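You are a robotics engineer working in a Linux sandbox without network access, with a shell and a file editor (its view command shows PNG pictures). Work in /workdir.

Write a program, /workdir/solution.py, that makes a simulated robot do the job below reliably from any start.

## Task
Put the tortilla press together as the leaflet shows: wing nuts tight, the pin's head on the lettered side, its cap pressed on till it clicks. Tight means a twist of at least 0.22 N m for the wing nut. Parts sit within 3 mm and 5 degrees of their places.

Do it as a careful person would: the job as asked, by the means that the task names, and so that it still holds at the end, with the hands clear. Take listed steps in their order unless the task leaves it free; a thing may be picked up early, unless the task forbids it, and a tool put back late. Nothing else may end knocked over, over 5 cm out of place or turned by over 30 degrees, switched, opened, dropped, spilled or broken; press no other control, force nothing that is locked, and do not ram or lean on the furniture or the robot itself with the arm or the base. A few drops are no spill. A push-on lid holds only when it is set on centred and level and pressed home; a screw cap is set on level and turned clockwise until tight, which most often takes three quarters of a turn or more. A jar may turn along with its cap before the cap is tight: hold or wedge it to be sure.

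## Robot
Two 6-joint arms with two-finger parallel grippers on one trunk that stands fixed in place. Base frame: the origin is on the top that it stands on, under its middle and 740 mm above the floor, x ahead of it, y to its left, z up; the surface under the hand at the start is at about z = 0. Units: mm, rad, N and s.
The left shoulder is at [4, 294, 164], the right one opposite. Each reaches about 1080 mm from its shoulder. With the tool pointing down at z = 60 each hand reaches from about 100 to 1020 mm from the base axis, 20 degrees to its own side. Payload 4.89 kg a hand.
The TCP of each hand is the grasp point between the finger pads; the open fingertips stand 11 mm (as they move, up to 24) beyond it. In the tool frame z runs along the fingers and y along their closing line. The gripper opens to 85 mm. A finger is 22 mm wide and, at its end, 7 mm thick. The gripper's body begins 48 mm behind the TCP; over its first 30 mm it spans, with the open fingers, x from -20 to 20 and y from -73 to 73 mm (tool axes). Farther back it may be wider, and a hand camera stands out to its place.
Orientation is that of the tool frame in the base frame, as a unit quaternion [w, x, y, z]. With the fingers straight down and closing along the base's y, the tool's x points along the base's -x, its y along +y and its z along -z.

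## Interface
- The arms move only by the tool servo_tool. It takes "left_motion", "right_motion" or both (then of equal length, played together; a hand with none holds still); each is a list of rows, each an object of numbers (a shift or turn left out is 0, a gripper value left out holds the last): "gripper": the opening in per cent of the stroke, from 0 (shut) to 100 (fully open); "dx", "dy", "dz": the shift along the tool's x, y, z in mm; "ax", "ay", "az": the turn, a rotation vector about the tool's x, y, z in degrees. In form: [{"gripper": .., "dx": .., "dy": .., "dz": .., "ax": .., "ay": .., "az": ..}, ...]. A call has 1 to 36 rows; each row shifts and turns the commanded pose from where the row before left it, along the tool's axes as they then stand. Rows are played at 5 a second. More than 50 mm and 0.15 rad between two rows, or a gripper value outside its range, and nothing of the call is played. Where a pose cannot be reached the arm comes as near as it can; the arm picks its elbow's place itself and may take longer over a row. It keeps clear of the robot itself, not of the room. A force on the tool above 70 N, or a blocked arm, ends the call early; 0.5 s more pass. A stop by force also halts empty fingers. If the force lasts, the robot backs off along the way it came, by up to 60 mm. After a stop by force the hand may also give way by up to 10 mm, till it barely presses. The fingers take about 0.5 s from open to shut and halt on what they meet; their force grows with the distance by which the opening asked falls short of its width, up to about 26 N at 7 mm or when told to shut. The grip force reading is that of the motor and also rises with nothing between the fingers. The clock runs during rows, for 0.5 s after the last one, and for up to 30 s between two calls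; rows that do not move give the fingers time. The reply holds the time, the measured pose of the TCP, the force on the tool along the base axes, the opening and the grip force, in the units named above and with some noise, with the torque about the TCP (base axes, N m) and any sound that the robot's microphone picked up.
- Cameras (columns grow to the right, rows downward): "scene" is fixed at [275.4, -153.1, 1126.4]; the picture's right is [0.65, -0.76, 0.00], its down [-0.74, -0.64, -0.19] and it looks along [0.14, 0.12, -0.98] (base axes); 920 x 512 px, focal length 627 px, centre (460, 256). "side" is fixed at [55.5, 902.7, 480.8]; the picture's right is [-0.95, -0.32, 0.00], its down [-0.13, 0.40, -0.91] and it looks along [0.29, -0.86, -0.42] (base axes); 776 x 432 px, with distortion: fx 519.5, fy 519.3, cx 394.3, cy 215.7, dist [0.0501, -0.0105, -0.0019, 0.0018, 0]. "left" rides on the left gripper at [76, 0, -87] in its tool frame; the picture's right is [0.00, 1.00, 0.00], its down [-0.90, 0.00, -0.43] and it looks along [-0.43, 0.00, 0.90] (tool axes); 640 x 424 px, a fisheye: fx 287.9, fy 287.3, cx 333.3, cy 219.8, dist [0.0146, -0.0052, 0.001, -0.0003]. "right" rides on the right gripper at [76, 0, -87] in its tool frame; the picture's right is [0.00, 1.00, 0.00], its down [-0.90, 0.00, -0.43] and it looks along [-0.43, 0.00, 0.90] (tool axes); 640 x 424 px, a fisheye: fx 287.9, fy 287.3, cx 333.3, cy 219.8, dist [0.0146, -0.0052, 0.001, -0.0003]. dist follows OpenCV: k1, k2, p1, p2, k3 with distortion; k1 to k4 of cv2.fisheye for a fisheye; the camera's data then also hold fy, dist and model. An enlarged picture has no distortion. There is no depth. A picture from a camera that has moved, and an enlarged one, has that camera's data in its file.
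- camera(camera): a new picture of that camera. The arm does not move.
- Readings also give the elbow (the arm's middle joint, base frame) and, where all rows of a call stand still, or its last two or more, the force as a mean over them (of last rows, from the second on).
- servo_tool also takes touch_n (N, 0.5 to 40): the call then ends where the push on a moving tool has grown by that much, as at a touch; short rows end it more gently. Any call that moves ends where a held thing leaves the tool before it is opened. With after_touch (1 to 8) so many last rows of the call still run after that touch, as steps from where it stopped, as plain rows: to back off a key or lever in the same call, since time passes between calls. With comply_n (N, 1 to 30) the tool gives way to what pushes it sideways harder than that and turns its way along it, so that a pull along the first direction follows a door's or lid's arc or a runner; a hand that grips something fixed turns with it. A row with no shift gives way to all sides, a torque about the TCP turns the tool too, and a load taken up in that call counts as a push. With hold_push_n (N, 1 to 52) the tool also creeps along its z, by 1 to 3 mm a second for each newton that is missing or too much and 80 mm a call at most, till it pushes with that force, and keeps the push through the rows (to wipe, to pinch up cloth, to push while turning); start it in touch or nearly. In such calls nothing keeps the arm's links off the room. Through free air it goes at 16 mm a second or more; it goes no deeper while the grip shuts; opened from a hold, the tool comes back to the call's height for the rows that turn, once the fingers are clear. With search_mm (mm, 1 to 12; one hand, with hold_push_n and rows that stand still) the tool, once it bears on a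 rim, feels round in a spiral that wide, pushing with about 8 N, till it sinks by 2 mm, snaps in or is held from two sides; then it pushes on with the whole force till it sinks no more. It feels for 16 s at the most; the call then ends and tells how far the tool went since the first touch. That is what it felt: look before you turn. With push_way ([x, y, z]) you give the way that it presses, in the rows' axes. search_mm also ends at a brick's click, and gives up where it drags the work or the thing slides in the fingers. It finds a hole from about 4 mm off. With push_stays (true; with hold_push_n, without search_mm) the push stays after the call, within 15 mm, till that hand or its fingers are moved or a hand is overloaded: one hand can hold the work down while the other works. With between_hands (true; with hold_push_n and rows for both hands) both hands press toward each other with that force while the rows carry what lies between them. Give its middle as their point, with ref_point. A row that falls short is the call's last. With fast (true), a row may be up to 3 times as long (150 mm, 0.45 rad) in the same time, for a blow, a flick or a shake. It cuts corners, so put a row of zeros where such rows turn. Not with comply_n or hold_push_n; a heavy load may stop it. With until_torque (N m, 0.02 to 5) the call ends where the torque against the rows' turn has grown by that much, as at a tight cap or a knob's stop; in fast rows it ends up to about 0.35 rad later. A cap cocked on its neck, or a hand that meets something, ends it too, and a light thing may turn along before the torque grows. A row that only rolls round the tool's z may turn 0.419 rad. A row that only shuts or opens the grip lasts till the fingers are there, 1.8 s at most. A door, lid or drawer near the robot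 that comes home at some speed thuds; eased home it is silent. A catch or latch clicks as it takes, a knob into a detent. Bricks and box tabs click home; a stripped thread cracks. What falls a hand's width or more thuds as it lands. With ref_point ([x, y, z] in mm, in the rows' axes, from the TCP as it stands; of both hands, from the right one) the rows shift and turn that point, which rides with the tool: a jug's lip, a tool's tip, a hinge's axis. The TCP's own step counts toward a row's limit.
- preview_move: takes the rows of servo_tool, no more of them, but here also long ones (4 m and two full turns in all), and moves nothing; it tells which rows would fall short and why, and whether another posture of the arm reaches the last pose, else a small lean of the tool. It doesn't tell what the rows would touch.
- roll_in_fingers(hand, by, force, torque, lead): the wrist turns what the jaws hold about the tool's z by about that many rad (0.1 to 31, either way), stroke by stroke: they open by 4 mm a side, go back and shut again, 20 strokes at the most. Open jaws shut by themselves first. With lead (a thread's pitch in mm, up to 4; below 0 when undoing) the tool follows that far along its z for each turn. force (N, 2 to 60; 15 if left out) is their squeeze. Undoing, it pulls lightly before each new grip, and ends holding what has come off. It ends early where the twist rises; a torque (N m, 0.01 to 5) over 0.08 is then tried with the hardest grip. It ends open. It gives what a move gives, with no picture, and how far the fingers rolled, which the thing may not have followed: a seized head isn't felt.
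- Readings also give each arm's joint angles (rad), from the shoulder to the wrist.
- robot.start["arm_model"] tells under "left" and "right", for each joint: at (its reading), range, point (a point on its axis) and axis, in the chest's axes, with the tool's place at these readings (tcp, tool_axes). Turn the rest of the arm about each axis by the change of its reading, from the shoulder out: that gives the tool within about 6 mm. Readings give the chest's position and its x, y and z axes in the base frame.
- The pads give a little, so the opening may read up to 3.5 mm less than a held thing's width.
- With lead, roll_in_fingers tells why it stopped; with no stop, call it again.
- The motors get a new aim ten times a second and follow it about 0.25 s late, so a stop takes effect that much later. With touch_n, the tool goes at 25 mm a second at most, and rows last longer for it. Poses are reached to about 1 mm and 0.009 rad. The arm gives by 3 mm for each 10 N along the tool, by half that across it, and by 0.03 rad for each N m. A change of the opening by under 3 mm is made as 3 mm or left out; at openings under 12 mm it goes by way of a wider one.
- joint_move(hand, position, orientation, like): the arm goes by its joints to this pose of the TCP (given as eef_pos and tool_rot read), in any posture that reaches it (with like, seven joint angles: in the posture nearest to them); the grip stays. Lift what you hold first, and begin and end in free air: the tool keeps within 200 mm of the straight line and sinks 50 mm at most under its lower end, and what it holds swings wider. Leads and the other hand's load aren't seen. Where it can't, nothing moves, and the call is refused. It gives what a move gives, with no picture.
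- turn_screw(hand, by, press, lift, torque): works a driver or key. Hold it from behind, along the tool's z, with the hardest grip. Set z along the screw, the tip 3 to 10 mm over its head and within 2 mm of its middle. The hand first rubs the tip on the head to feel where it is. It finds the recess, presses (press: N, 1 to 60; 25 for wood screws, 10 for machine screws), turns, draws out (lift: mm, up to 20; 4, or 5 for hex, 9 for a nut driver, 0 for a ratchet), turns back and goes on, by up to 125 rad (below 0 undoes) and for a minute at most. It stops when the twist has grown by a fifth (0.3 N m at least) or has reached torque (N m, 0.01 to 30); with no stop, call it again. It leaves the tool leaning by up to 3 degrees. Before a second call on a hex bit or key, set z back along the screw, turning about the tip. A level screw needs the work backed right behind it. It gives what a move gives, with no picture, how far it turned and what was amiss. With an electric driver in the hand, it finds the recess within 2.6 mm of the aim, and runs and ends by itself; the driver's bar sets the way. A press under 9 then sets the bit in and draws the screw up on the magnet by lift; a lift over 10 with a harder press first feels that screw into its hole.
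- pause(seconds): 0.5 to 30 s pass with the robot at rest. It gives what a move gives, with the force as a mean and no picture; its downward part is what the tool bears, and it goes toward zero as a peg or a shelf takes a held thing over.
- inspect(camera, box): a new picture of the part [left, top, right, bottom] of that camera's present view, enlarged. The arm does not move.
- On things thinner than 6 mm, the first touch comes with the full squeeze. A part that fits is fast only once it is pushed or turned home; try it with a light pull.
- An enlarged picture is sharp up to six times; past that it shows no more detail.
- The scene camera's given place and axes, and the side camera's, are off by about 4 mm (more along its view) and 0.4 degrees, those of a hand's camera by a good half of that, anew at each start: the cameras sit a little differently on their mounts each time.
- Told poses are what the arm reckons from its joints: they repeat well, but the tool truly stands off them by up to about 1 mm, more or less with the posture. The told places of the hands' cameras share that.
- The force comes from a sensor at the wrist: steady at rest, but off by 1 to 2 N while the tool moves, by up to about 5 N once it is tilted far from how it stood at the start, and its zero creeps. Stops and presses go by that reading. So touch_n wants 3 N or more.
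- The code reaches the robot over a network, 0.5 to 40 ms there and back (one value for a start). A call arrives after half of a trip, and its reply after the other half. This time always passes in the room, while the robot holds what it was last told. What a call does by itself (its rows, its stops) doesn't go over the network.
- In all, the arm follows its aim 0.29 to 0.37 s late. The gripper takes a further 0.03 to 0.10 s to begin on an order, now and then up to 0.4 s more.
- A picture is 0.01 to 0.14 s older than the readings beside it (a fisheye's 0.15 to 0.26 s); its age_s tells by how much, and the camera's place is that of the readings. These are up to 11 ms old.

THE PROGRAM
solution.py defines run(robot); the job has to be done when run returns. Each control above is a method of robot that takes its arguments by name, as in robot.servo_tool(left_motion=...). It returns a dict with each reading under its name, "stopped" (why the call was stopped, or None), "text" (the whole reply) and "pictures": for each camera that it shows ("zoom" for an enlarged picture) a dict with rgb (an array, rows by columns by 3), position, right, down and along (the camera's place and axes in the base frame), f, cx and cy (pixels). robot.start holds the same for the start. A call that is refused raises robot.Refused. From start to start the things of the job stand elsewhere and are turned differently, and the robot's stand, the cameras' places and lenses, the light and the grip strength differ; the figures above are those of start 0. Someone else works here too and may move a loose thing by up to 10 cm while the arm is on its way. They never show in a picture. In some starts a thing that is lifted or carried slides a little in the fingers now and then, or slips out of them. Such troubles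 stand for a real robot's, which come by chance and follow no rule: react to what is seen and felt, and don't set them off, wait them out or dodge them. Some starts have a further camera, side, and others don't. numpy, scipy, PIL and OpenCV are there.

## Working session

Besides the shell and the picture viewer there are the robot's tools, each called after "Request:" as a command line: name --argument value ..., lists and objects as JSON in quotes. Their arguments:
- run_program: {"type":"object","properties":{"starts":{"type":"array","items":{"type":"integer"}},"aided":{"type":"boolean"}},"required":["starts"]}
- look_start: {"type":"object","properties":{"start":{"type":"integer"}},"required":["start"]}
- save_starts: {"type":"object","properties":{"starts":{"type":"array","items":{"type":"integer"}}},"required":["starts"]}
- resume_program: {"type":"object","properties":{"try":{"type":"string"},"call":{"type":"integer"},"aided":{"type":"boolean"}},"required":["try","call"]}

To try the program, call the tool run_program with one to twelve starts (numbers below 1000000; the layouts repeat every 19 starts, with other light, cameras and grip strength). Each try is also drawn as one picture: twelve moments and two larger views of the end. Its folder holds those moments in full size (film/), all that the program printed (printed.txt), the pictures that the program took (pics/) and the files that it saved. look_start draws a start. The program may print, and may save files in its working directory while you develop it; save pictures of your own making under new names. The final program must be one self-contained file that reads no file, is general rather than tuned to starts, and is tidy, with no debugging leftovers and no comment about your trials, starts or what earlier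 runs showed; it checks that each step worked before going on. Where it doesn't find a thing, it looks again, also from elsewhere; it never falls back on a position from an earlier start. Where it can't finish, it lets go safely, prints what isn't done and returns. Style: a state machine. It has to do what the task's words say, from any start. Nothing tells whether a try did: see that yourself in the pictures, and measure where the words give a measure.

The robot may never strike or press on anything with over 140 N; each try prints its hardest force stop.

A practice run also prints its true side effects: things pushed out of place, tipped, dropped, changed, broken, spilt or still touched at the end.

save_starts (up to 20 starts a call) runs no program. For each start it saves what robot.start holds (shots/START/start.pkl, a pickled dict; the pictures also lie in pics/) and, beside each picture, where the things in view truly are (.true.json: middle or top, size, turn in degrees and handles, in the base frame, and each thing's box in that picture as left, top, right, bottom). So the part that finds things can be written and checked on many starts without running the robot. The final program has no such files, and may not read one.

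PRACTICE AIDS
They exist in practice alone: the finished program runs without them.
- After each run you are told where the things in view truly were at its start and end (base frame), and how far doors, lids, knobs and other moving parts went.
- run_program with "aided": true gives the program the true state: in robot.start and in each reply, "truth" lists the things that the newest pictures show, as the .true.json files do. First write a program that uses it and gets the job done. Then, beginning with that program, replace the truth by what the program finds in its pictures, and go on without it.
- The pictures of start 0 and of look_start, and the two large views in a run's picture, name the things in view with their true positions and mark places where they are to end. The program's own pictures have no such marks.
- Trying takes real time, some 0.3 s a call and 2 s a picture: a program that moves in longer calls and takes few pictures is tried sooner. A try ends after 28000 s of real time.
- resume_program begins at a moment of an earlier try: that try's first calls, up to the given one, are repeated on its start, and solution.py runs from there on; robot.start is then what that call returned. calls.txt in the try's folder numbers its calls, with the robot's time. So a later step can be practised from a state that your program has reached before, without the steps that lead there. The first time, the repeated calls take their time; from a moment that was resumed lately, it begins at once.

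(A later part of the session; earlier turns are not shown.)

```bash
cd /workdir && cat src/f_arm.py src/g_eyes.py
```

```text
# ---------------------------------------------------------------- moving an arm

DOWN = turn(Y, 180)
ROW_LIMIT = 36
FREE_STRIDE, NEAR_STRIDE, ROW_TURN = 46.0, 14.0, 8.2
THING_MARGIN, WALL_MARGIN, OWN_MARGIN, PARTNER_MARGIN = 14.0, 4.0, 21.0, 25.0


def upright(position, yaw=0.0, pitch=0.0):
    """A tool pose with the fingers down; at yaw 0 the camera is on the robot's side."""
    return frame(position, (turn(Z, yaw) @ DOWN @ turn(Y, pitch))[:3, :3])


def between(start, end, stride=NEAR_STRIDE, swing=ROW_TURN):
    """Evenly spaced poses along the straight way from start, up to and with the end."""
    distance, degrees = gap(start, end)
    count = max(1, int(np.ceil(max(distance / stride, degrees / swing))))
    step = untwist(inverse(start) @ end)
    return [start @ twist(step * (k + 1) / count) for k in range(count)]


def rows_through(start, poses):
    rows = []
    for pose in poses:
        step = untwist(inverse(start) @ pose)
        rows.append(dict(zip(("dx", "dy", "dz", "ax", "ay", "az"), np.r_[step[:3], np.degrees(step[3:])].tolist())))
        start = pose
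    return rows


def effort(one, two):
    """Roughly the seconds that the way between two sets of joint angles takes."""
    return float(np.linalg.norm((np.asarray(one) - two) * (2.6, 2.2, 1.8, 1.4, 1.4, 1.3)))


def carry_balls(pose, balls):
    return np.column_stack([carry(pose, balls[:, :3]), balls[:, 3]])


class Arm:
    """One arm: its readings, what it holds, and moves that keep clear of the room."""

    def __init__(self, robot, name, room):
        self.robot, self.name, self.room = robot, name, room
        self.linkage = Linkage(robot.start["arm_model"][name], np.array(robot.start["chest position"]))
        self.partner, self.load, self.hold, self.held_width = None, None, None, 0.0
        self.mount = CAMERA_MOUNT
        self.note(robot.start)

    def note(self, reply):
        w, x, y, z = reply[f"{self.name}_tool_rot"]
        self.pose = frame(reply[f"{self.name}_eef_pos"], Rotation.from_quat([x, y, z, w]).as_matrix())
        self.joints = np.delete(reply[f"{self.name}_joint angles"], 2)
        self.width = float(np.clip(reply[f"{self.name}_width"], 0, STROKE))
        self.force = np.array(reply[f"{self.name}_wrist_force"])
        self.torque = np.array(reply[f"{self.name}_wrist_torque"])
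        if self.load:
            self.load.pose = self.pose @ self.hold

    # The room that a posture leaves

    def hand(self, tool, width=None):
        """Balls round the hand and what it holds."""
        balls = hand_balls(round(self.width if width is None else width))
        if self.load:
            balls = np.vstack([balls, carry_balls(self.hold, self.load.shape.balls)])
        return carry_balls(tool, balls)

    def body(self, joints=None):
        """Capsules round the whole arm."""
        capsules, tool = self.linkage.capsules(self.joints if joints is None else joints)
        hand = self.hand(tool)
        return np.vstack([capsules, np.column_stack([hand[:, :3], hand[:, :3] + 0.01, hand[:, 3]])])

    def clearance(self, postures, others=None, with_hand=True, width=None):
        """The least room, beyond the margins, at these joint angles. Others are the partner's capsules."""
        others = np.vstack([MAST, self.partner.body() if others is None else others])
        links, hands, own = [], [], np.inf
        for joints in postures:
            capsules, tool = self.linkage.capsules(joints)
            hand = self.hand(tool, width)
            own = min(own, separation(np.vstack([beads(capsules[5:]), hand]), capsules[:3]),
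                      separation(hand, capsules[4:6]) + 12)
            links.append(beads(capsules[2:]))
            hands.append(hand)
        whole = np.vstack(links + hands)
        return min(own - OWN_MARGIN, separation(whole, others) - PARTNER_MARGIN,
                   self.room.wall_distance(whole) - WALL_MARGIN,
                   self.room.thing_distance(whole if with_hand else np.vstack(links), [self.load]) - THING_MARGIN)

    def reaches(self, pose, others=None, with_hand=True, width=None):
        """The joint angles for a pose that leaves room enough, else None."""
        joints = self.linkage.solve(pose)
        if joints is not None and self.clearance([joints], others, with_hand, width) >= 0:
            return joints
        return None

    def overhead(self, pose, others=None, width=None):
        """The lowest pose straight over this one from which the arm may swing freely."""
        return next((above for above in (moved(pose, rise * Z) for rise in range(0, 241, 20))
                     if self.reaches(above, others, width=width) is not None), None)

    # Finding a way

    def postures_between(self, start, end, fineness):
        count = max(1, int(np.ceil(effort(start, end) * fineness)))
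        return [start + (end - start) * (k + 1) / count for k in range(count)]

    def waypoints(self, ends):
        """Postures to try on a way: over its ends, then all over the room."""
        for joints, rise in product(ends, (70, 150, 260)):
            yield moved(self.linkage.chain(joints)[-1], rise * Z)
        chance = np.random.default_rng(0)
        for _ in range(300):
            yield upright(chance.uniform((230, -450, 170), (560, 450, 460)), chance.uniform(-180, 180))

    def route(self, start, goal):
        """The corners of a short free way through joint space, or None."""
        least = min(0.0, self.clearance([start]) - 1)
        nodes, free = [start, goal], {}
        spare = (joints for joints in map(self.reaches, self.waypoints([start, goal])) if joints is not None)
        for extra in (0, 6, 15, 25):
            nodes += islice(spare, extra)
            costs = np.array([[effort(a, b) + 0.3 for b in nodes] for a in nodes])
            while True:
                for (a, b), clear in free.items():
                    costs[a, b] = costs[b, a] = costs[a, b] * clear
                before = dijkstra(costs, indices=1, return_predecessors=True)[1]
                if before[0] < 0:
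                    break
                way = [0]
                while way[-1] != 1:
                    way.append(before[way[-1]])
                for a, b in zip(way, way[1:]):
                    if (a, b) not in free:
                        steps = self.postures_between(nodes[a], nodes[b], 14)
                        free[a, b] = self.clearance(steps[::-5]) >= least and self.clearance(steps) >= least
                    if not free[a, b]:
                        break
                else:
                    return [nodes[k] for k in way]
        return None

    def sweep(self, corners):
        """Tool poses, a row apart, along a way through joint space."""
        poses = [self.linkage.chain(corners[0])[-1]]
        for start, end in zip(corners, corners[1:]):
            fine = [self.linkage.chain(joints)[-1] for joints in self.postures_between(start, end, 30)]
            for pose, after in zip(fine, fine[1:]):
                distance, degrees = gap(poses[-1], after)
                if distance > FREE_STRIDE or degrees > ROW_TURN:
                    poses.append(pose)
            poses.append(fine[-1])
        return poses[1:]

    # Moving

    def call(self, rows, **options):
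        reply = self.robot.servo_tool(**{f"{self.name}_motion": rows}, **options)
        for arm in (self, self.partner):
            arm.note(reply)
        if self.load and self.width < self.held_width - 3:
            lost, self.load = self.load, None
            self.room.things.remove(lost)
            raise Trouble(f"the {lost.kind} slipped out of the fingers")
        return reply

    def follow(self, poses):
        """Go through poses that lie a row apart."""
        steps = [step for start, end in zip([self.pose] + poses, poses) for step in between(start, end, 49.5, 8.5)]
        rows = rows_through(self.pose, steps) + [{}]
        for first in range(0, len(rows), ROW_LIMIT):
            reply = self.call(rows[first:first + ROW_LIMIT])
            if reply["stopped"]:
                raise Trouble(f"the {self.name} arm was stopped: {reply['stopped']}")
        if gap(self.pose, poses[-1])[0] > 9:
            raise Trouble(f"the {self.name} arm fell short")

    def glide(self, pose, stride=NEAR_STRIDE):
        self.follow(between(self.pose, pose, stride))

    def feel(self, offset, force, stride=1.5):
        """Shift by the offset, but stop at a touch of this force. Tells whether there was one."""
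        rows = rows_through(self.pose, between(self.pose, moved(self.pose, offset), stride)) + [{}]
        return any(self.call(rows[first:first + ROW_LIMIT], touch_n=force)["stopped"]
                   for first in range(0, len(rows), ROW_LIMIT))

    def settle(self, pose, spot, way, tolerance=0.35):
        """Bring a spot of the tool closely in line with where the pose has it, coming along the way.

        The joints stick on small steps, so each correction backs off first.
        """
        self.glide(pose)
        for _ in range(6):
            miss = carry(pose, spot) - carry(self.pose, spot)
            across = miss - (miss @ way) * way
            if np.linalg.norm(across) < tolerance:
                return
            aim = moved(self.pose, 0.75 * miss)
            aside = moved(aim, -3 * unit(across) - 5 * way)
            self.follow([aside, aside, moved(aim, -4 * way), aim])

    def travel(self, goal):
        """Rise out of the clutter, swing over, and sink to the goal."""
        leave, enter = self.overhead(self.pose), self.overhead(goal)
        leave = self.pose if leave is None else leave
        start = self.joints if leave is self.pose else self.linkage.solve(leave)
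        corners = None if enter is None else self.route(start, self.linkage.solve(enter))
        if corners is None:
            raise Trouble(f"no free way for the {self.name} arm")
        poses = between(self.pose, leave, 25) if gap(self.pose, leave)[0] > 1 else []
        poses += self.sweep(corners)[:-1] + [enter]
        self.follow(poses + (between(enter, goal, 25) if gap(enter, goal)[0] > 1 else []))

    def open(self, width=STROKE):
        if abs(width - self.width) > 2.5:
            self.call([{"gripper": 100 * min(width, STROKE) / STROKE}, {}])

    def shut(self):
        self.call([{"gripper": 0}, {}, {}])

    # Taking pictures

    def eye(self, tool=None):
        return (self.pose if tool is None else tool) @ self.mount

    def picture(self, box):
        picture = self.robot.inspect(camera=self.name, box=[int(edge) for edge in box])["pictures"]["zoom"]
        own, other = (arm.linkage.capsules(arm.joints)[0] for arm in (self, self.partner))
        view = View(picture, self.eye(), [(None, jaws(round(self.width))[0], self.pose)],
                    np.vstack([MAST, own[:4], other]))
        view.mind(self.room.things)
        return view

    def zoom(self, point, size):
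        """An enlarged picture of what lies within the size (mm) round the point."""
        lens = self.robot.start["pictures"][self.name]
        sight = carry(inverse(self.eye()), point)
        limits = np.array(lens["rgb"].shape[1::-1])
        half = np.clip(lens["f"] * np.arctan(size / 2 / np.linalg.norm(sight)), 54, 150)
        middle = np.clip(fisheye_pixels(lens, sight), half, limits - half)
        return self.picture(np.r_[middle - half, middle + half])


# ---------------------------------------------------------------- looking

def calibrate(arm):
    """Find how the camera truly sits on the hand, from the finger pads at two openings."""
    sights = []
    for width, spots, size in ((21.25, (0,), 66), (STROKE, (-45, 45), 58)):
        arm.open(width)
        arm.call([{}])
        pads, links = Shape(finger_pads(width), spacing=0.7), Shape(finger_links(width), spacing=9.0)
        for spot in spots:
            view = arm.zoom(carry(arm.pose, (4, spot, fingertip(width) - 22)), size)
            view.pose, view.blockers = CAMERA_MOUNT, [(None, links, frame())]
            sights.append((pads, view))
    arm.mount = fit_mount(sights)


def fit_mount(sights):
    fits = [refine(sights, shift(*CAMERA_MOUNT[:3, 2] * along), CAMERA_MOUNT, (3, 3, 5, 0.3, 0.3, 0.3),
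                   (4, 3, 2, 1, 0.6, 0.4, 0.3), prior=frame()) for along in (0, -4, 4)]
    best = max(fits, key=lambda fit: sum(support(shape, fit, [view], slack=0.15) for shape, view in sights))
    return inverse(best) @ CAMERA_MOUNT


def sighting(point, distance, slant, yaw, pitch=0.0):
    """The tool pose whose camera sees the point so far off and so many degrees from the tool's z."""
    spot = CAMERA_MOUNT[:3, 3] + distance * np.array([-np.sin(np.radians(slant)), 0, np.cos(np.radians(slant))])
    return upright(point, yaw, pitch) @ shift(*-spot)


def viewpoints(arm, point, distance, way, apart, near, thing):
    """Free poses with a clear sight of the point, best first.

    The camera should stand so many degrees apart from the way, and the joints near to those given.
    """
    options, spots = [], point + np.column_stack([circle(5, sides=4), np.full(4, 2)])
    for far, slant, yaw, pitch in product((1, 1.35), (0, 27), range(-180, 180, 30), (0, 22, -22)):
        pose = sighting(point, far * distance, slant, yaw, pitch)
        joints = arm.linkage.solve(pose)
        if joints is not None:
            astray = abs(angle(arm.eye(pose)[:3, 3] - point, way) - apart)
            options.append((astray / 3 + effort(near, joints) + 6 * far, pose))
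    return (pose for _, pose in sorted(options, key=lambda option: option[0])
            if arm.reaches(pose) is not None and not arm.room.hides(spots, arm.eye(pose)[:3, 3], thing))


def look(arm, point, size, way=Z, apart=0.0, near=None, thing=None):
    """A close picture of what lies within the size (mm) round the point."""
    near = arm.joints if near is None else near
    pose = next(viewpoints(arm, point, max(160, 1.1 * size), way, apart, near, thing), None)
    if pose is None:
        raise Trouble(f"the {arm.name} hand has no sight of a thing")
    arm.travel(pose)
    return arm.zoom(point, size)


def look_twice(arm, point, size, near=None, thing=None):
    """Close pictures from above and aslant."""
    first = look(arm, point, size, near=near, thing=thing)
    return [first, look(arm, point, size, first.pose[:3, 3] - point, 30, near, thing)]
```

```bash
cd /workdir && cat src/h_find.py
```

```text
# ---------------------------------------------------------------- finding the large things

MAP_STEP = 2.0
MAP_X, MAP_Y = np.arange(40, 700, MAP_STEP), np.arange(-700, 660, MAP_STEP)
TEAL = np.array([-0.36, 0.04])
BOARDS = ("plate board", "fittings board")
PAPER = np.array([0.09, 0.09])
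# For each: the size and middle of its top face, and the heights at which that may lie.
FACES = {
    "base": ((300, 190), (0, 0, 23), (23,)),
    "plate": ((185, 180), (-117.5, 0, 17), (27, 17)),
    "plate board": ((290, 280), (0, 0, 9), (9,)),
    "fittings board": ((220, 240), (0, 0, 9), (9,)),
    "lever": ((256, 22), (122, 0, 12), (34, 24, 29)),
}


def table_edge(picture, eye, outward, across):
    """How far the wood of the table reaches outward, in a wide picture; None where no edge shows."""
    steps = np.arange(450, 850, 4.0)
    pixels = fisheye_pixels(picture, carry(inverse(eye), steps[:, None, None] * outward + across))
    strip = cv2.remap(tones(picture["rgb"], 0.7), pixels.astype(np.float32) - 0.5, None, cv2.INTER_LINEAR)
    fall = np.convolve(np.percentile(strip[..., 1], 60, axis=1), np.repeat([-0.2, 0.2], 5), "valid")
    return float(steps[fall.argmax() + 4] + 2) if fall.max() > 0.06 else None


def on_map(view, image, height):
    """An image of this view laid out on the table's map; zero where the view has nothing."""
    pixels = view.project(np.stack(np.broadcast_arrays(MAP_X[:, None], MAP_Y, height), -1))
    return cv2.remap(image.astype(np.float32), pixels.astype(np.float32), None, cv2.INTER_LINEAR)


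def open_ground(view, room, through, overhang=-20):
    """Where the view shows the table, or things of the kinds that are looked through."""
    x, y = (MAP_X[0], room.front - 12), (room.right + 20, room.right + TABLE_WIDTH + overhang)
    mask = (view.silhouette([box(x, y, (0, 25))], frame()) > view.robot_mask).astype(np.uint8)
    for thing in room.things:
        margin = 16 if thing.kind == "leaflet" else 3.5
        mask &= 1 - view.silhouette(thing.shape.solids[thing.kind in through:], thing.pose, margin)
    mask[:4], mask[-4:], mask[:, :4], mask[:, -4:] = 0, 0, 0, 0
    return mask


def blend(views, images, masks, height):
    """The mean on the map of the views' images, each where its mask holds."""
    weights = [on_map(view, mask, height)[..., None] > 0.99 for view, mask in zip(views, masks)]
    total = sum(np.atleast_3d(on_map(view, image, height)) * weight
                for view, image, weight in zip(views, images, weights))
    return (total / np.maximum(sum(weights), 1)).astype(np.float32)


def edge_lean(view, height):
    """For each cell of the map, twice the direction across its edge, as a vector that grows with the contrast."""
    image = on_map(view, view.tones, height)
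    gx, gy = cv2.Sobel(image, -1, 0, 1, scale=1 / 8), cv2.Sobel(image, -1, 1, 0, scale=1 / 8)
    xx, xy, yy = (gx * gx).sum(2), (gx * gy).sum(2), (gy * gy).sum(2)
    return np.dstack([xx - yy, 2 * xy]) / (xx + yy + 0.012 ** 2)[..., None]


def rectangles(views, masks, size, height, count):
    """The likeliest places of a level rectangle at this height: (x, y, yaw), best first."""
    weights = [on_map(view, mask, height)[..., None] > 0.99 for view, mask in zip(views, masks)]
    lean = sum(edge_lean(view, height) * weight for view, weight in zip(views, weights)) / np.maximum(sum(weights), 1)
    lean = cv2.GaussianBlur(lean.astype(np.float32), (0, 0), 0.8)
    cells = np.array(lean.shape[:2])
    length, width = (round(edge / MAP_STEP / 2) for edge in size)
    found = []
    for yaw in np.arange(0, 180, 2.0):
        axes = turn(Z, yaw)[:2, :2]
        extent = (np.abs(axes.T) @ cells).astype(int)
        origin = cells / 2 - axes @ extent / 2
        turned = cv2.warpAffine(lean @ turn(Z, 2 * yaw)[:2, 0].astype(np.float32),
                                np.column_stack([axes[::-1, ::-1], origin[::-1]]), tuple(extent[::-1]),
                                flags=cv2.INTER_LINEAR | cv2.WARP_INVERSE_MAP)
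        ends = cv2.blur(np.maximum(turned, 0), (2 * width + 1, 1))
        sides = cv2.blur(np.maximum(-turned, 0), (1, 2 * length + 1))
        score = sum(np.roll(np.sqrt(np.abs(edge)), side * step, axis) for side in SIDES
                    for edge, step, axis in ((ends, length, 0), (sides, width, 1)))
        for _ in range(3):
            best, cell = cv2.minMaxLoc(score)[1::2]
            cv2.circle(score, cell, 5, 0, -1)
            found.append((best, *((origin + axes @ cell[::-1]) * MAP_STEP + (MAP_X[0], MAP_Y[0])), yaw))
    places = []
    for _, x, y, yaw in sorted(found, reverse=True):
        if all(np.hypot(x - a, y - b) > 9 or abs((yaw - c + 90) % 180 - 90) > 5 for a, b, c in places):
            places.append((x, y, yaw))
    return places[:count]


def colour_fit(kind, pose, views):
    """How well the colours suit: the boards are teal up to their edges, and nothing else is."""
    size, middle, _ = FACES[kind]

    def teal_share(grow):
        corners = np.array([(1, 1), (-1, 1), (-1, -1), (1, -1), (1, 1)]) * (np.divide(size, 2) + grow)
        ring = np.vstack([np.linspace(a, b, 15) for a, b in zip(corners, corners[1:])])
        seen = np.vstack([view.colours(carry(pose, lift_outline(ring, 2, 1) + middle)) for view in views])
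        return np.sum(seen[:, 1] < -0.1) / (len(seen) + 1)

    return teal_share(-8) * (1 - teal_share(8)) if "board" in kind else 1 - teal_share(-7)


def fit_large(kind, pose, views, reaches=(6, 4, 2.5, 1.5), thing=None):
    shape = SHAPES[kind]
    spread = (8, 8, 0.3, 2, 0.3, 4) if kind == "lever" else (8, 8, 0.3, 0.02, 0.02, 4)
    return refine([(shape, view) for view in views], pose, pose @ shift(*shape.centre), spread, reaches, thing)


def show_room(views, room):
    for view in views:
        view.mind(room.things)


def still_there(thing, views, least):
    pose = fit_large(thing.kind, thing.pose, views, thing=thing)
    return gap(pose, thing.pose)[0] < 8 and support(thing.shape, pose, views, thing, 1.5) > least


def find_flat(kind, views, room):
    """The best pose of a large thing with a flat top, and how well the pictures bear it out."""
    size, middle, heights = FACES[kind]
    show_room(views, room)
    masks = [open_ground(view, room, BOARDS, 40) for view in views]
    fits = []
    for height in heights:
        for x, y, yaw in rectangles(views, masks, size, height, 5):
            for flip in range(0, 360, 90 if abs(size[0] - size[1]) <= 10 else 180):
                pose = fit_large(kind, shift(x, y, height) @ turn(Z, yaw + flip) @ shift(*np.negative(middle)), views)
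                fits.append((support(SHAPES[kind], pose, views, slack=1.5) * colour_fit(kind, pose, views), pose))
    return max(fits, key=lambda fit: fit[0])


def find_leaflet(views, room):
    """The leaflet's pose from the edge where its paper meets the table, and how well that shows."""
    show_room(views, room)
    colours = blend(views, [view.tones[..., 1:] for view in views],
                    [open_ground(view, room, BOARDS) for view in views], 3)
    teal = colours[colours[..., 0] < -0.2]
    cast = np.median(teal, 0) - TEAL if len(teal) > 500 else 0
    paper = (np.linalg.norm(colours - cast - PAPER, axis=2) < 0.1) & colours.any(2)
    paper = cv2.morphologyEx(paper.astype(np.uint8), cv2.MORPH_OPEN, np.ones((3, 3), np.uint8))
    count, labels, stats, _ = cv2.connectedComponentsWithStats(
        cv2.morphologyEx(paper, cv2.MORPH_CLOSE, np.ones((7, 7), np.uint8)))
    if count < 2:
        return 0.0, frame()
    cells = np.argwhere(labels == 1 + stats[1:, cv2.CC_STAT_AREA].argmax()) * MAP_STEP + (MAP_X[0], MAP_Y[0])
    fits = []
    for yaw in np.arange(-40, 41, 2.0):
        local = cells @ turn(Z, yaw)[:2, :2]
        foot = np.percentile(local[:, 0], 1)
        along = local[local[:, 0] < foot + 12, 1]
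        fits.append((len(along), turn(Z, yaw) @ shift(foot, np.mean(np.percentile(along, (1, 99))))))
    pose = fit_large("leaflet", max(fits, key=lambda fit: fit[0])[1], views, (12, 8, 5, 3, 2))
    return support(SHAPES["leaflet"], pose, views, slack=3), pose


# ---------------------------------------------------------------- finding the small things

WANTED = {"block": 2, "washer": 2, "nut": 2, "pin": 1, "cap": 1}
HOLDERS = [("washer", (-60, 20, 19)), ("washer", (0, 20, 19)), ("pin", (65, 11, 21))]
# The share of its edges that a close picture of a thing shows at the least.
SURE = {"block": 0.7, "washer": 0.75, "nut": 0.58, "pin": 0.58, "cap": 0.65, "plate": 0.5, "lever": 0.5}
# The ways a thing may lie, as (roll, pitch, step of the yaw, range of the yaw); the usual ones first.
LIES = {
    "block": ([(0, 0, 8, 360), (90, 0, 8, 360), (-90, 0, 8, 360), (180, 0, 8, 360)],
              [(roll, pitch, 8, 360) for roll in (0, 90, -90) for pitch in (15, -15)]
              + [(roll, 0, 8, 360) for roll in (25, -25)] + [(0, 90, 12, 360), (0, -90, 12, 360)]),
    "washer": ([(0, 0, 360, 360)], [(25, 0, 45, 360), (55, 0, 30, 360)]),
    "nut": ([(0, 0, 10, 180), (114, 0, 10, 360)],
            [(roll, pitch, 12, 360) for roll, pitch in ((0, 22), (0, 50), (25, 0), (55, 0), (85, 0), (145, 0),
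                                                        (180, 0), (110, 22), (110, -22), (30, 30), (-30, 30))]),
    "pin": ([(90, 0, 3, 360), (96, 0, 3, 360)], [(80, 0, 3, 360), (104, 0, 3, 360), (0, 0, 360, 360)]),
    "cap": ([(0, 0, 360, 360), (180, 0, 360, 360), (90, 0, 15, 360)], [(35, 0, 30, 360), (65, 0, 20, 360),
                                                                      (115, 0, 20, 360), (145, 0, 30, 360)]),
}


def strange_edges(view, room):
    """The edges in each direction that no known thing accounts for, and where the view can tell."""
    mask = open_ground(view, room, FLATS)
    for thing in room.things:
        if thing.kind in FLATS:
            for corner in carry(thing.pose, thing.shape.solids[0].corners[2::5]):
                cv2.circle(mask, view.project(corner).astype(int), round(7 * view.scale(corner)), 0, -1)
    contrast = view.edges[0] * mask
    return view.strength(contrast) * contrast / (contrast + 0.04), mask


def strange_spots(views, room):
    """The map of places where unaccounted edges cross, as they do all round a small part."""
    crossings, masks = [], []
    for view in views:
        edges, mask = strange_edges(view, room)
        gathered = np.array([cv2.GaussianBlur(image, (0, 0), 6 * view.focal / view.pose[2, 3]) for image in edges])
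        crossings.append(np.minimum(gathered, np.roll(gathered, DIRECTIONS // 2, 0)).mean(0))
        masks.append(cv2.dilate(mask, np.ones((17, 17), np.uint8)))
    return blend(views, crossings, masks, 14)[..., 0]


def fit_small(kind, pose, views, reaches, thing=None, spread=(3, 3, 3, 10, 10, 10)):
    shape = SHAPES[kind]
    return refine([(shape, view) for view in views], pose, frame(carry(pose, shape.centre)), spread, reaches, thing)


def identify(kind, lies, views, point, reach, grid, thing=None, tries=5):
    """Fits of a small thing that lies within reach of the point: (support, pose), best first."""
    shape = SHAPES[kind]
    poses = [moved(turn(Z, yaw) @ turn(Y, pitch) @ turn(X, roll) @ shift(*-shape.centre), point)
             for roll, pitch, step, whole in lies for yaw in range(0, whole, step)]
    fits = [fit_small(kind, pose, views, grid * np.array([2.5, 1.8, 1.2, 0.8]), thing)
            for pose in slide(shape, poses, views, reach, thing, grid)[:tries]]
    return sorted(((support(shape, pose, views, thing, 0.45 * grid), pose) for pose in fits), key=lambda fit: -fit[0])


def redness(kind, pose, views):
    corners = SHAPES[kind].solids[0].corners
    points = carry(pose, (corners + corners.mean(0)) / 2)
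    seen = np.vstack([view.colours(points) for view in views])
    return float(np.median(seen[:, 1])) if len(seen) else 0.0


def name_spot(kinds, views, room, point):
    """The kind of thing that best accounts for the edges at a point: (merit, kind, pose)."""
    views = [view for view in views if view.contains(view.project(point))]
    show_room(views, room)
    strange = [strange_edges(view, room)[0].max(0) * view.silhouette([lathe([(20, -1), (20, 1)])], frame(point))
               for view in views]
    options = []
    for kind in kinds:
        shape = SHAPES[kind]
        share, pose = identify(kind, LIES[kind][0], views, point, (shape.radius, shape.radius, 8), 1.6, tries=3)[0]
        inside = sum(np.sum(edges * view.silhouette(shape.solids, pose, 2.5)) for edges, view in zip(strange, views))
        covered = inside / (1e-6 + sum(np.sum(edges) for edges in strange))
        red = redness(kind, pose, views)
        suits = red > 0.6 if kind == "cap" else 0.15 < red < 1.0 if kind == "block" else red < 0.6
        options.append((share * covered ** 0.5 * (1 if suits else 0.4), kind, pose))
    return max(options, key=lambda option: option[0])


def missing_small(room):
    return [kind for kind, count in WANTED.items() if len(room.all(kind)) < count]


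def find_small(views, room, ruled_out):
    """Add the small things that the room lacks: those on their holders, then those that lie about.

    Ruled out are pairs of a kind and a point where a close look did not bear it out.
    """
    def kinds_at(point):
        return [kind for kind in missing_small(room)
                if all(kind != other or np.linalg.norm((point - spot)[:2]) > 20 for other, spot in ruled_out)]

    board = room.first("fittings board")
    show_room(views, room)
    for kind, holder in HOLDERS if board else ():
        point = carry(board.pose, holder)
        if kind in kinds_at(point) and all(np.linalg.norm(thing.middle - point) > 12 for thing in room.all(kind)):
            share, pose = identify(kind, LIES[kind][0], views, point, (8, 8, 3), 1.6, tries=3)[0]
            if share > 0.75 * SURE[kind]:
                room.things.append(Thing(kind, pose))
    tried = []
    while missing_small(room) and len(tried) < 14:
        spots = strange_spots(views, room)
        for cell in tried:
            cv2.circle(spots, cell, 8, 0, -1)
        tried.append(cv2.minMaxLoc(spots)[3])
        point = np.array([MAP_X[tried[-1][1]], MAP_Y[tried[-1][0]], 0])
        point[2] = room.height(point) + 9
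        if kinds_at(point):
            merit, kind, pose = name_spot(kinds_at(point), views, room, point)
            if merit > 0.3:
                room.things.append(Thing(kind, pose))
```

```bash
cd /workdir && cat src/i_grip.py src/j_places.py
```

```text
# ---------------------------------------------------------------- choosing a grip

ANY_TILT = range(-180, 180, 15)
STEEPEST = 66.0
# The turns that leave a part as it is.
TWINS = {"plate": [frame()], "block": [frame()], "nut": spins(Z, 180), "lever": spins(X, 180),
         "washer": spins(Z, 15) + [turn(X, 180) @ spin for spin in spins(Z, 15)],
         "pin": spins(Z, 15), "cap": spins(Z, 15)}


class Grip:
    """A way to hold a part: the tool's pose in the part's frame, and the point between the pads."""

    def __init__(self, tool, point, width, cost):
        self.tool, self.point, self.width, self.cost = tool, np.array(point, float), width, cost


def pinches(point, camera, approach, width, pads, tilts=(0,), best_tilt=0, cost=0.0, flip_cost=0.0):
    """Grips about a point, tilted about the closing line. Pads are (aside, how far the tips reach beyond it)."""
    square = frame(point, np.column_stack([camera, np.cross(approach, camera), approach]))
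    return [Grip(square @ turn(Z, flip) @ turn(Y, tilt) @ shift(aside, 0, reach - fingertip(width)), point, width,
                 cost + flip_cost * bool(flip) + abs(tilt - best_tilt) / 25 + 0.7 * rank)
            for flip in (0, 180) for tilt in tilts for rank, (aside, reach) in enumerate(pads)]


GRIPS = {
    "plate": pinches((BAR_X, 0, 40), Y, -Z, 24, [(0, 15)]),
    "block": (pinches((BLOCK_HOLE, 0, 0), X, -Z, 24, [(0, 6), (0, 1)], ANY_TILT, flip_cost=0.5)
              + pinches((0, 0, 0), Y, -Z, 52, [(0, 5), (0, 1), (4, 2), (-4, 2)], ANY_TILT, cost=2)),
    "washer": pinches((0, 0, 0), X, -Z, 20, [(0, 2.6), (0, 0.6)], flip_cost=0.1),
    "nut": (pinches((0, 0, 14.3), Y, -Z, 36, [(0, 7), (0, 4), (0, 2), (6, 4), (-6, 4), (7, 3), (-7, 3)], ANY_TILT)
            + pinches((0, 0, 14), X, -Z, 4, [(0, 3.5)], cost=2)
            + pinches((0, 0, 5), X, -Z, 14, [(0, 2.5), (4, 2), (-4, 2)], ANY_TILT, cost=2)),
    "lever": [grip for x, cost in ((65, 0), (100, 3), (140, 4), (180, 6))
              for grip in pinches((x, 0, 0), -X, -Z, 22, [(0, 6), (0, 2)], range(-45, 46, 15), cost=cost, flip_cost=2)],
    "pin": pinches((0, 0, 8), Z, X, 22, [(-4, 4), (-6, 3), (-6, 0.5), (0, 5)], range(-45, 46, 15), 45, flip_cost=3),
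    "cap": pinches((0, 0, 8), X, -Z, 20, [(3, 4), (0, 4), (-3, 4), (6, 4), (-6, 4), (5, 2), (-5, 2), (0, 1.5)],
                   range(0, 181, 15), 60, flip_cost=0.1) + pinches((0, 0, 8), X, -Z, 20, [(-3, 4), (-6, 4), (-5, 2)],
                                                                   range(-165, 0, 15), -60, cost=1),
}


def levelled(kind, pose):
    """A round part's pose, spun so that its y lies level."""
    across = carry(inverse(frame(rotation=pose[:3, :3])), np.cross(Z, pose[:3, 2]))
    return pose @ turn(Z, heading(across) - 90) if len(TWINS[kind]) > 2 else pose


def approach_way(tool):
    """The steepest way down that keeps a thing between the open fingers."""
    return unit(tool[2, 1] * tool[:3, 1] - Z)


def awkwardness(arm, tool):
    """How little a tool pose is liked, for its lean and the posture that it takes."""
    if -tool[2, 2] < np.cos(np.radians(STEEPEST)) or (joints := arm.linkage.solve(tool)) is None:
        return np.inf
    reach = np.linalg.norm(tool[:2, 3] - arm.linkage.foot[:2])
    return ((angle(tool[:3, 2], -Z) / 40) ** 2 + 3 * abs(tool[2, 1]) + abs(reach - 450) / 250
            + (joints[5] / 2.6) ** 4 + (np.cos(joints[4]) / 0.75) ** 4)


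def leeway(arm, tools, opening, ignore=(), others=None):
    """The hand's least gap to anything at these poses; below zero where the arm cannot pass through them."""
    postures = [arm.reaches(tool, others, with_hand=False, width=opening) for tool in tools]
    if any(joints is None for joints in postures) or np.abs(np.diff(postures, axis=0)).max(initial=0) > 1.2:
        return -1.0
    return min(arm.room.hand_distance(tool, opening, ignore) for tool in tools)


def tightness(room_left):
    return 4 / (min(room_left, 6) + 0.3) if room_left > 0.25 else np.inf


class Stance:
    """Where a hand takes or sets a part, and how wide it opens there."""

    def __init__(self, cost, part, tool, opening):
        self.cost, self.part, self.tool, self.opening = cost, part, tool, opening


def least_cost(arm, grip, poses):
    return min((awkwardness(arm, pose @ grip.tool) for pose in poses), default=np.inf) + tightness(np.inf)


def best_stance(arm, grip, poses, rate, limit):
    """The best stance with this grip on a part at any of the poses, if one costs less than the limit.

    Rate gives the further cost and the opening for a tool pose.
    """
    rated = [(awkwardness(arm, pose @ grip.tool), pose) for pose in poses]
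    best = None
    for cost, pose in sorted(rated, key=lambda entry: entry[0]):
        if cost + tightness(np.inf) >= limit:
            break
        extra, opening = rate(arm, grip, pose @ grip.tool)
        if cost + extra < limit:
            limit = cost + extra
            best = Stance(limit, pose, pose @ grip.tool, opening)
    return best


def rate_taking(arm, grip, tool):
    path = [moved(tool, -back * approach_way(tool)) for back in (0, 10, 22, 45)]
    if arm.overhead(path[-1], width=grip.width + 14) is None:
        return np.inf, 0
    return min((cost + tightness(leeway(arm, path, grip.width + more)), grip.width + more)
               for more, cost in ((14, 0), (7, 1), (4, 3)))


def lies_of(thing):
    return [levelled(thing.kind, thing.pose) @ twin for twin in TWINS[thing.kind]]


class Plan:
    """How a part gets from where it lies to a pose: which arm, with which grip."""

    def __init__(self, arm, grip, take, put):
        self.arm, self.grip, self.take, self.put = arm, grip, take, put


def plan_move(arms, grips, lies, rate_lying, goals, rate_goal):
    """The best plan that takes a part from one of the lies and puts it at one of the goals, or None."""
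    options = []
    for arm, grip in product(arms, grips):
        taking = least_cost(arm, grip, lies)
        if taking < np.inf:
            putting = least_cost(arm, grip, goals)
            options.append((grip.cost + taking + putting, putting, arm, grip))
    best, limit = None, 60.0
    for floor, putting_floor, arm, grip in sorted(options, key=lambda option: option[0]):
        if floor >= limit:
            break
        take = best_stance(arm, grip, lies, rate_lying, limit - grip.cost - putting_floor)
        put = take and best_stance(arm, grip, goals, rate_goal, limit - grip.cost - take.cost)
        if put:
            best, limit = Plan(arm, grip, take, put), grip.cost + take.cost + put.cost - 0.2
    return best


# ---------------------------------------------------------------- setting a part down to take it anew

# The rolls at which a part may be let go of, the handiest first; it rights itself from a slight one.
# An unhandy roll comes with the one that the part is to be brought to next.
RESTS = {"plate": {0: None}, "lever": {0: None}, "washer": {0: None}, "pin": {95.5: None},
         "block": {0: None, 15: None, -15: None, 90: 15, -90: -15}, "nut": {0: None, 20: None, 114: 20},
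         "cap": {0: None, 90: None}}


def free_spots(arms, thing):
    """A few level places for the thing, with room about them and in easy reach."""
    room = arms[0].room
    standing = np.vstack([carry(other.pose, other.shape.skin[other.shape.skin[:, 2] > BOARD_TOP + 1]
                                if other.kind in BOARDS else other.shape.skin)
                          for other in room.things if other is not thing])[:, :2]
    spots = []
    for x, y in product(range(170, 601, 25), range(-475, 476, 25)):
        around = min(np.linalg.norm(standing - (x, y), axis=1).min(),
                     room.wall_distance(np.array([[x, y, 30, 120]]))) - thing.shape.radius
        reach = min(np.linalg.norm(arm.linkage.foot[:2] - (x, y)) for arm in arms)
        if around > 15:
            way = np.linalg.norm(thing.middle[:2] - (x, y))
            spots.append((abs(reach - 450) / 3 + way / 12 - min(around, 70), x, y))
    chosen = []
    for _, x, y in sorted(spots):
        if len(chosen) < 4 and all(np.linalg.norm(other[:2] - (x, y)) > 70 for other in chosen):
            heights = [room.height(point, [thing]) for point in circle(thing.shape.radius + 6, (x, y), 8)]
            if np.ptp(heights) < 1 and heights[0] < BASE_TOP - 5:
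                chosen.append(np.array([x, y, heights[0]]))
    return chosen


def resting_poses(thing, spots, roll):
    lie = levelled(thing.kind, turn(X, roll)) @ shift(*-thing.shape.centre)
    lie = moved(lie, -Z * carry(lie, thing.shape.corners)[:, 2].min())
    return [frame(spot) @ spin @ lie @ twin for spot in spots for spin in spins(Z, 30)
            for twin in TWINS[thing.kind] if len(TWINS[thing.kind]) < 3 or abs(twin[0, 0]) > 0.99]


def rate_resting(thing):
    def rate(arm, grip, tool):
        path = [moved(tool, rise * Z) for rise in (0, 20, 45)]
        return tightness(leeway(arm, path, grip.width + 8, [thing])), grip.width + 8
    return rate


def plan_rest(arms, thing):
    """The best plan to set the thing down on a free spot, in the handiest way that it can be."""
    spots, grips, rate = free_spots(arms, thing), GRIPS[thing.kind], rate_resting(thing)
    for roll, then in RESTS[thing.kind].items():
        goals = resting_poses(thing, spots, roll)
        if then is not None:
            onward = plan_move(arms, grips, goals, rate, resting_poses(thing, spots, then), rate)
            goals = [onward.take.part] if onward else []
        plan = plan_move(arms, grips, lies_of(thing), rate_taking, goals, rate)
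        if plan:
            return plan
    return None


# ---------------------------------------------------------------- the places in the press

class Place:
    """Where a part goes, in the base's frame.

    It comes along the way and may meet the press over the last stretch of it, the entry. Its key point (in
    its own frame) has to line up with the landmark, a shape of the base that is seen at the sight points.
    """

    def __init__(self, name, kind, pose, way, entry, key, landmark, sights):
        self.name, self.kind, self.pose, self.way, self.entry = name, kind, pose, way, entry
        self.key, self.landmark, self.sights = np.array(key, float), landmark, np.array(sights, float)
        self.twins = spins(Z, 15) if kind == "nut" else TWINS[kind]
        self.thing = None


def press_places():
    """The places in the leaflet's order."""
    tips = {side: (STUD_X, side * STUD_Y, STUD_TOP) for side in SIDES}
    names = {1: "far", -1: "lettered"}
    places = [Place("top plate", "plate", shift(AXLE_X, 0, BASE_TOP), -Z, 5, (0, 0, 9),
                    Shape([stud_solid(side) for side in SIDES], spacing=0.5), list(tips.values()))]
    for kind, title, x, z, entry, key in (
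            ("block", "bearing block", STUD_X - BLOCK_HOLE, BASE_TOP + 12, STUD_TOP - BASE_TOP, (BLOCK_HOLE, 0, -12)),
            ("washer", "washer", STUD_X, BLOCK_TOP + 1, STUD_TOP - BLOCK_TOP, (0, 0, 0)),
            ("nut", "wing nut", STUD_X, BLOCK_TOP + 2, STUD_TOP - BLOCK_TOP - 2, (0, 0, 0))):
        places += [Place(f"{title} on the {names[side]} side", kind, shift(x, side * STUD_Y, z), -Z, entry, key,
                         STUDS[side], [tips[side]]) for side in SIDES]
    pivot, lying = shift(PIVOT_X, 0, PIVOT_Z), turn(X, -90)
    return places + [
        Place("lever", "lever", pivot, -Z, 32, (0, 0, 0), POST, [(PIVOT_X, 0, 112)]),
        Place("lever pin", "pin", pivot @ lying @ shift(z=-POST_HALF - PIN_HEAD), Y, PIN_LENGTH - PIN_HEAD,
              (0, 0, PIN_LENGTH), POST, [(PIVOT_X, -POST_HALF - 3, PIVOT_Z + 5)]),
        Place("pin cap", "cap", pivot @ lying @ shift(z=POST_HALF + 1), -Y, 12, (0, 0, 0), POST,
              [(PIVOT_X, POST_HALF + 8, PIVOT_Z + 5)])]


STROKE_TURN = 180.0


def placing_path(kind, tool, way, entry):
    """The tool poses that putting a part in its place passes through, the last one first."""
    if kind == "washer":
        tool = moved(tool, -3 * way)
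    path = [moved(tool, -back * way) for back in (0, entry / 2, entry + 12)]
    if kind == "nut":
        return [tool @ turn(Z, degrees) for degrees in np.linspace(STROKE_TURN + 10, 20, 6)] + path
    return [moved(tool, 25 * Z)] + path if abs(way[2]) < 0.5 else path


def rate_placing(place, base, thing):
    way = base.pose[:3, :3] @ place.way

    def rate(arm, grip, tool):
        path = placing_path(place.kind, tool, way, place.entry)
        if arm.overhead(path[-1], width=grip.width) is None:
            return np.inf, 0
        return min((cost + tightness(leeway(arm, path, grip.width + more, [thing])), grip.width + more)
                   for more, cost in ((9, 0), (4, 1)))
    return rate


def placing_grips(kind):
    """A nut has to be held square to be turned."""
    return [grip for grip in GRIPS[kind]
            if kind != "nut" or (grip.tool[2, 2] < -0.99 and np.linalg.norm(grip.tool[:2, 3]) < 1)]


def backing_tools(head):
    """Poses in which shut fingers bear on the pin's head, whose face has this pose."""
    tools = []
    for spin, flip, tilt in product(spins(Z, 20), (1, -1), (0, 20, 40, 60)):
        lean = np.radians(tilt)
        corner = np.array([6 * flip, 0, fingertip(0) - (5 if tilt else 9)])
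        contact = corner + 5 * np.array([flip * np.cos(lean), 0, np.sin(lean)])
        square = frame(rotation=np.column_stack([flip * Z, -flip * Y, X]))
        tools.append(head @ spin @ square @ turn(Y, flip * tilt) @ shift(*-contact))
    return tools
```

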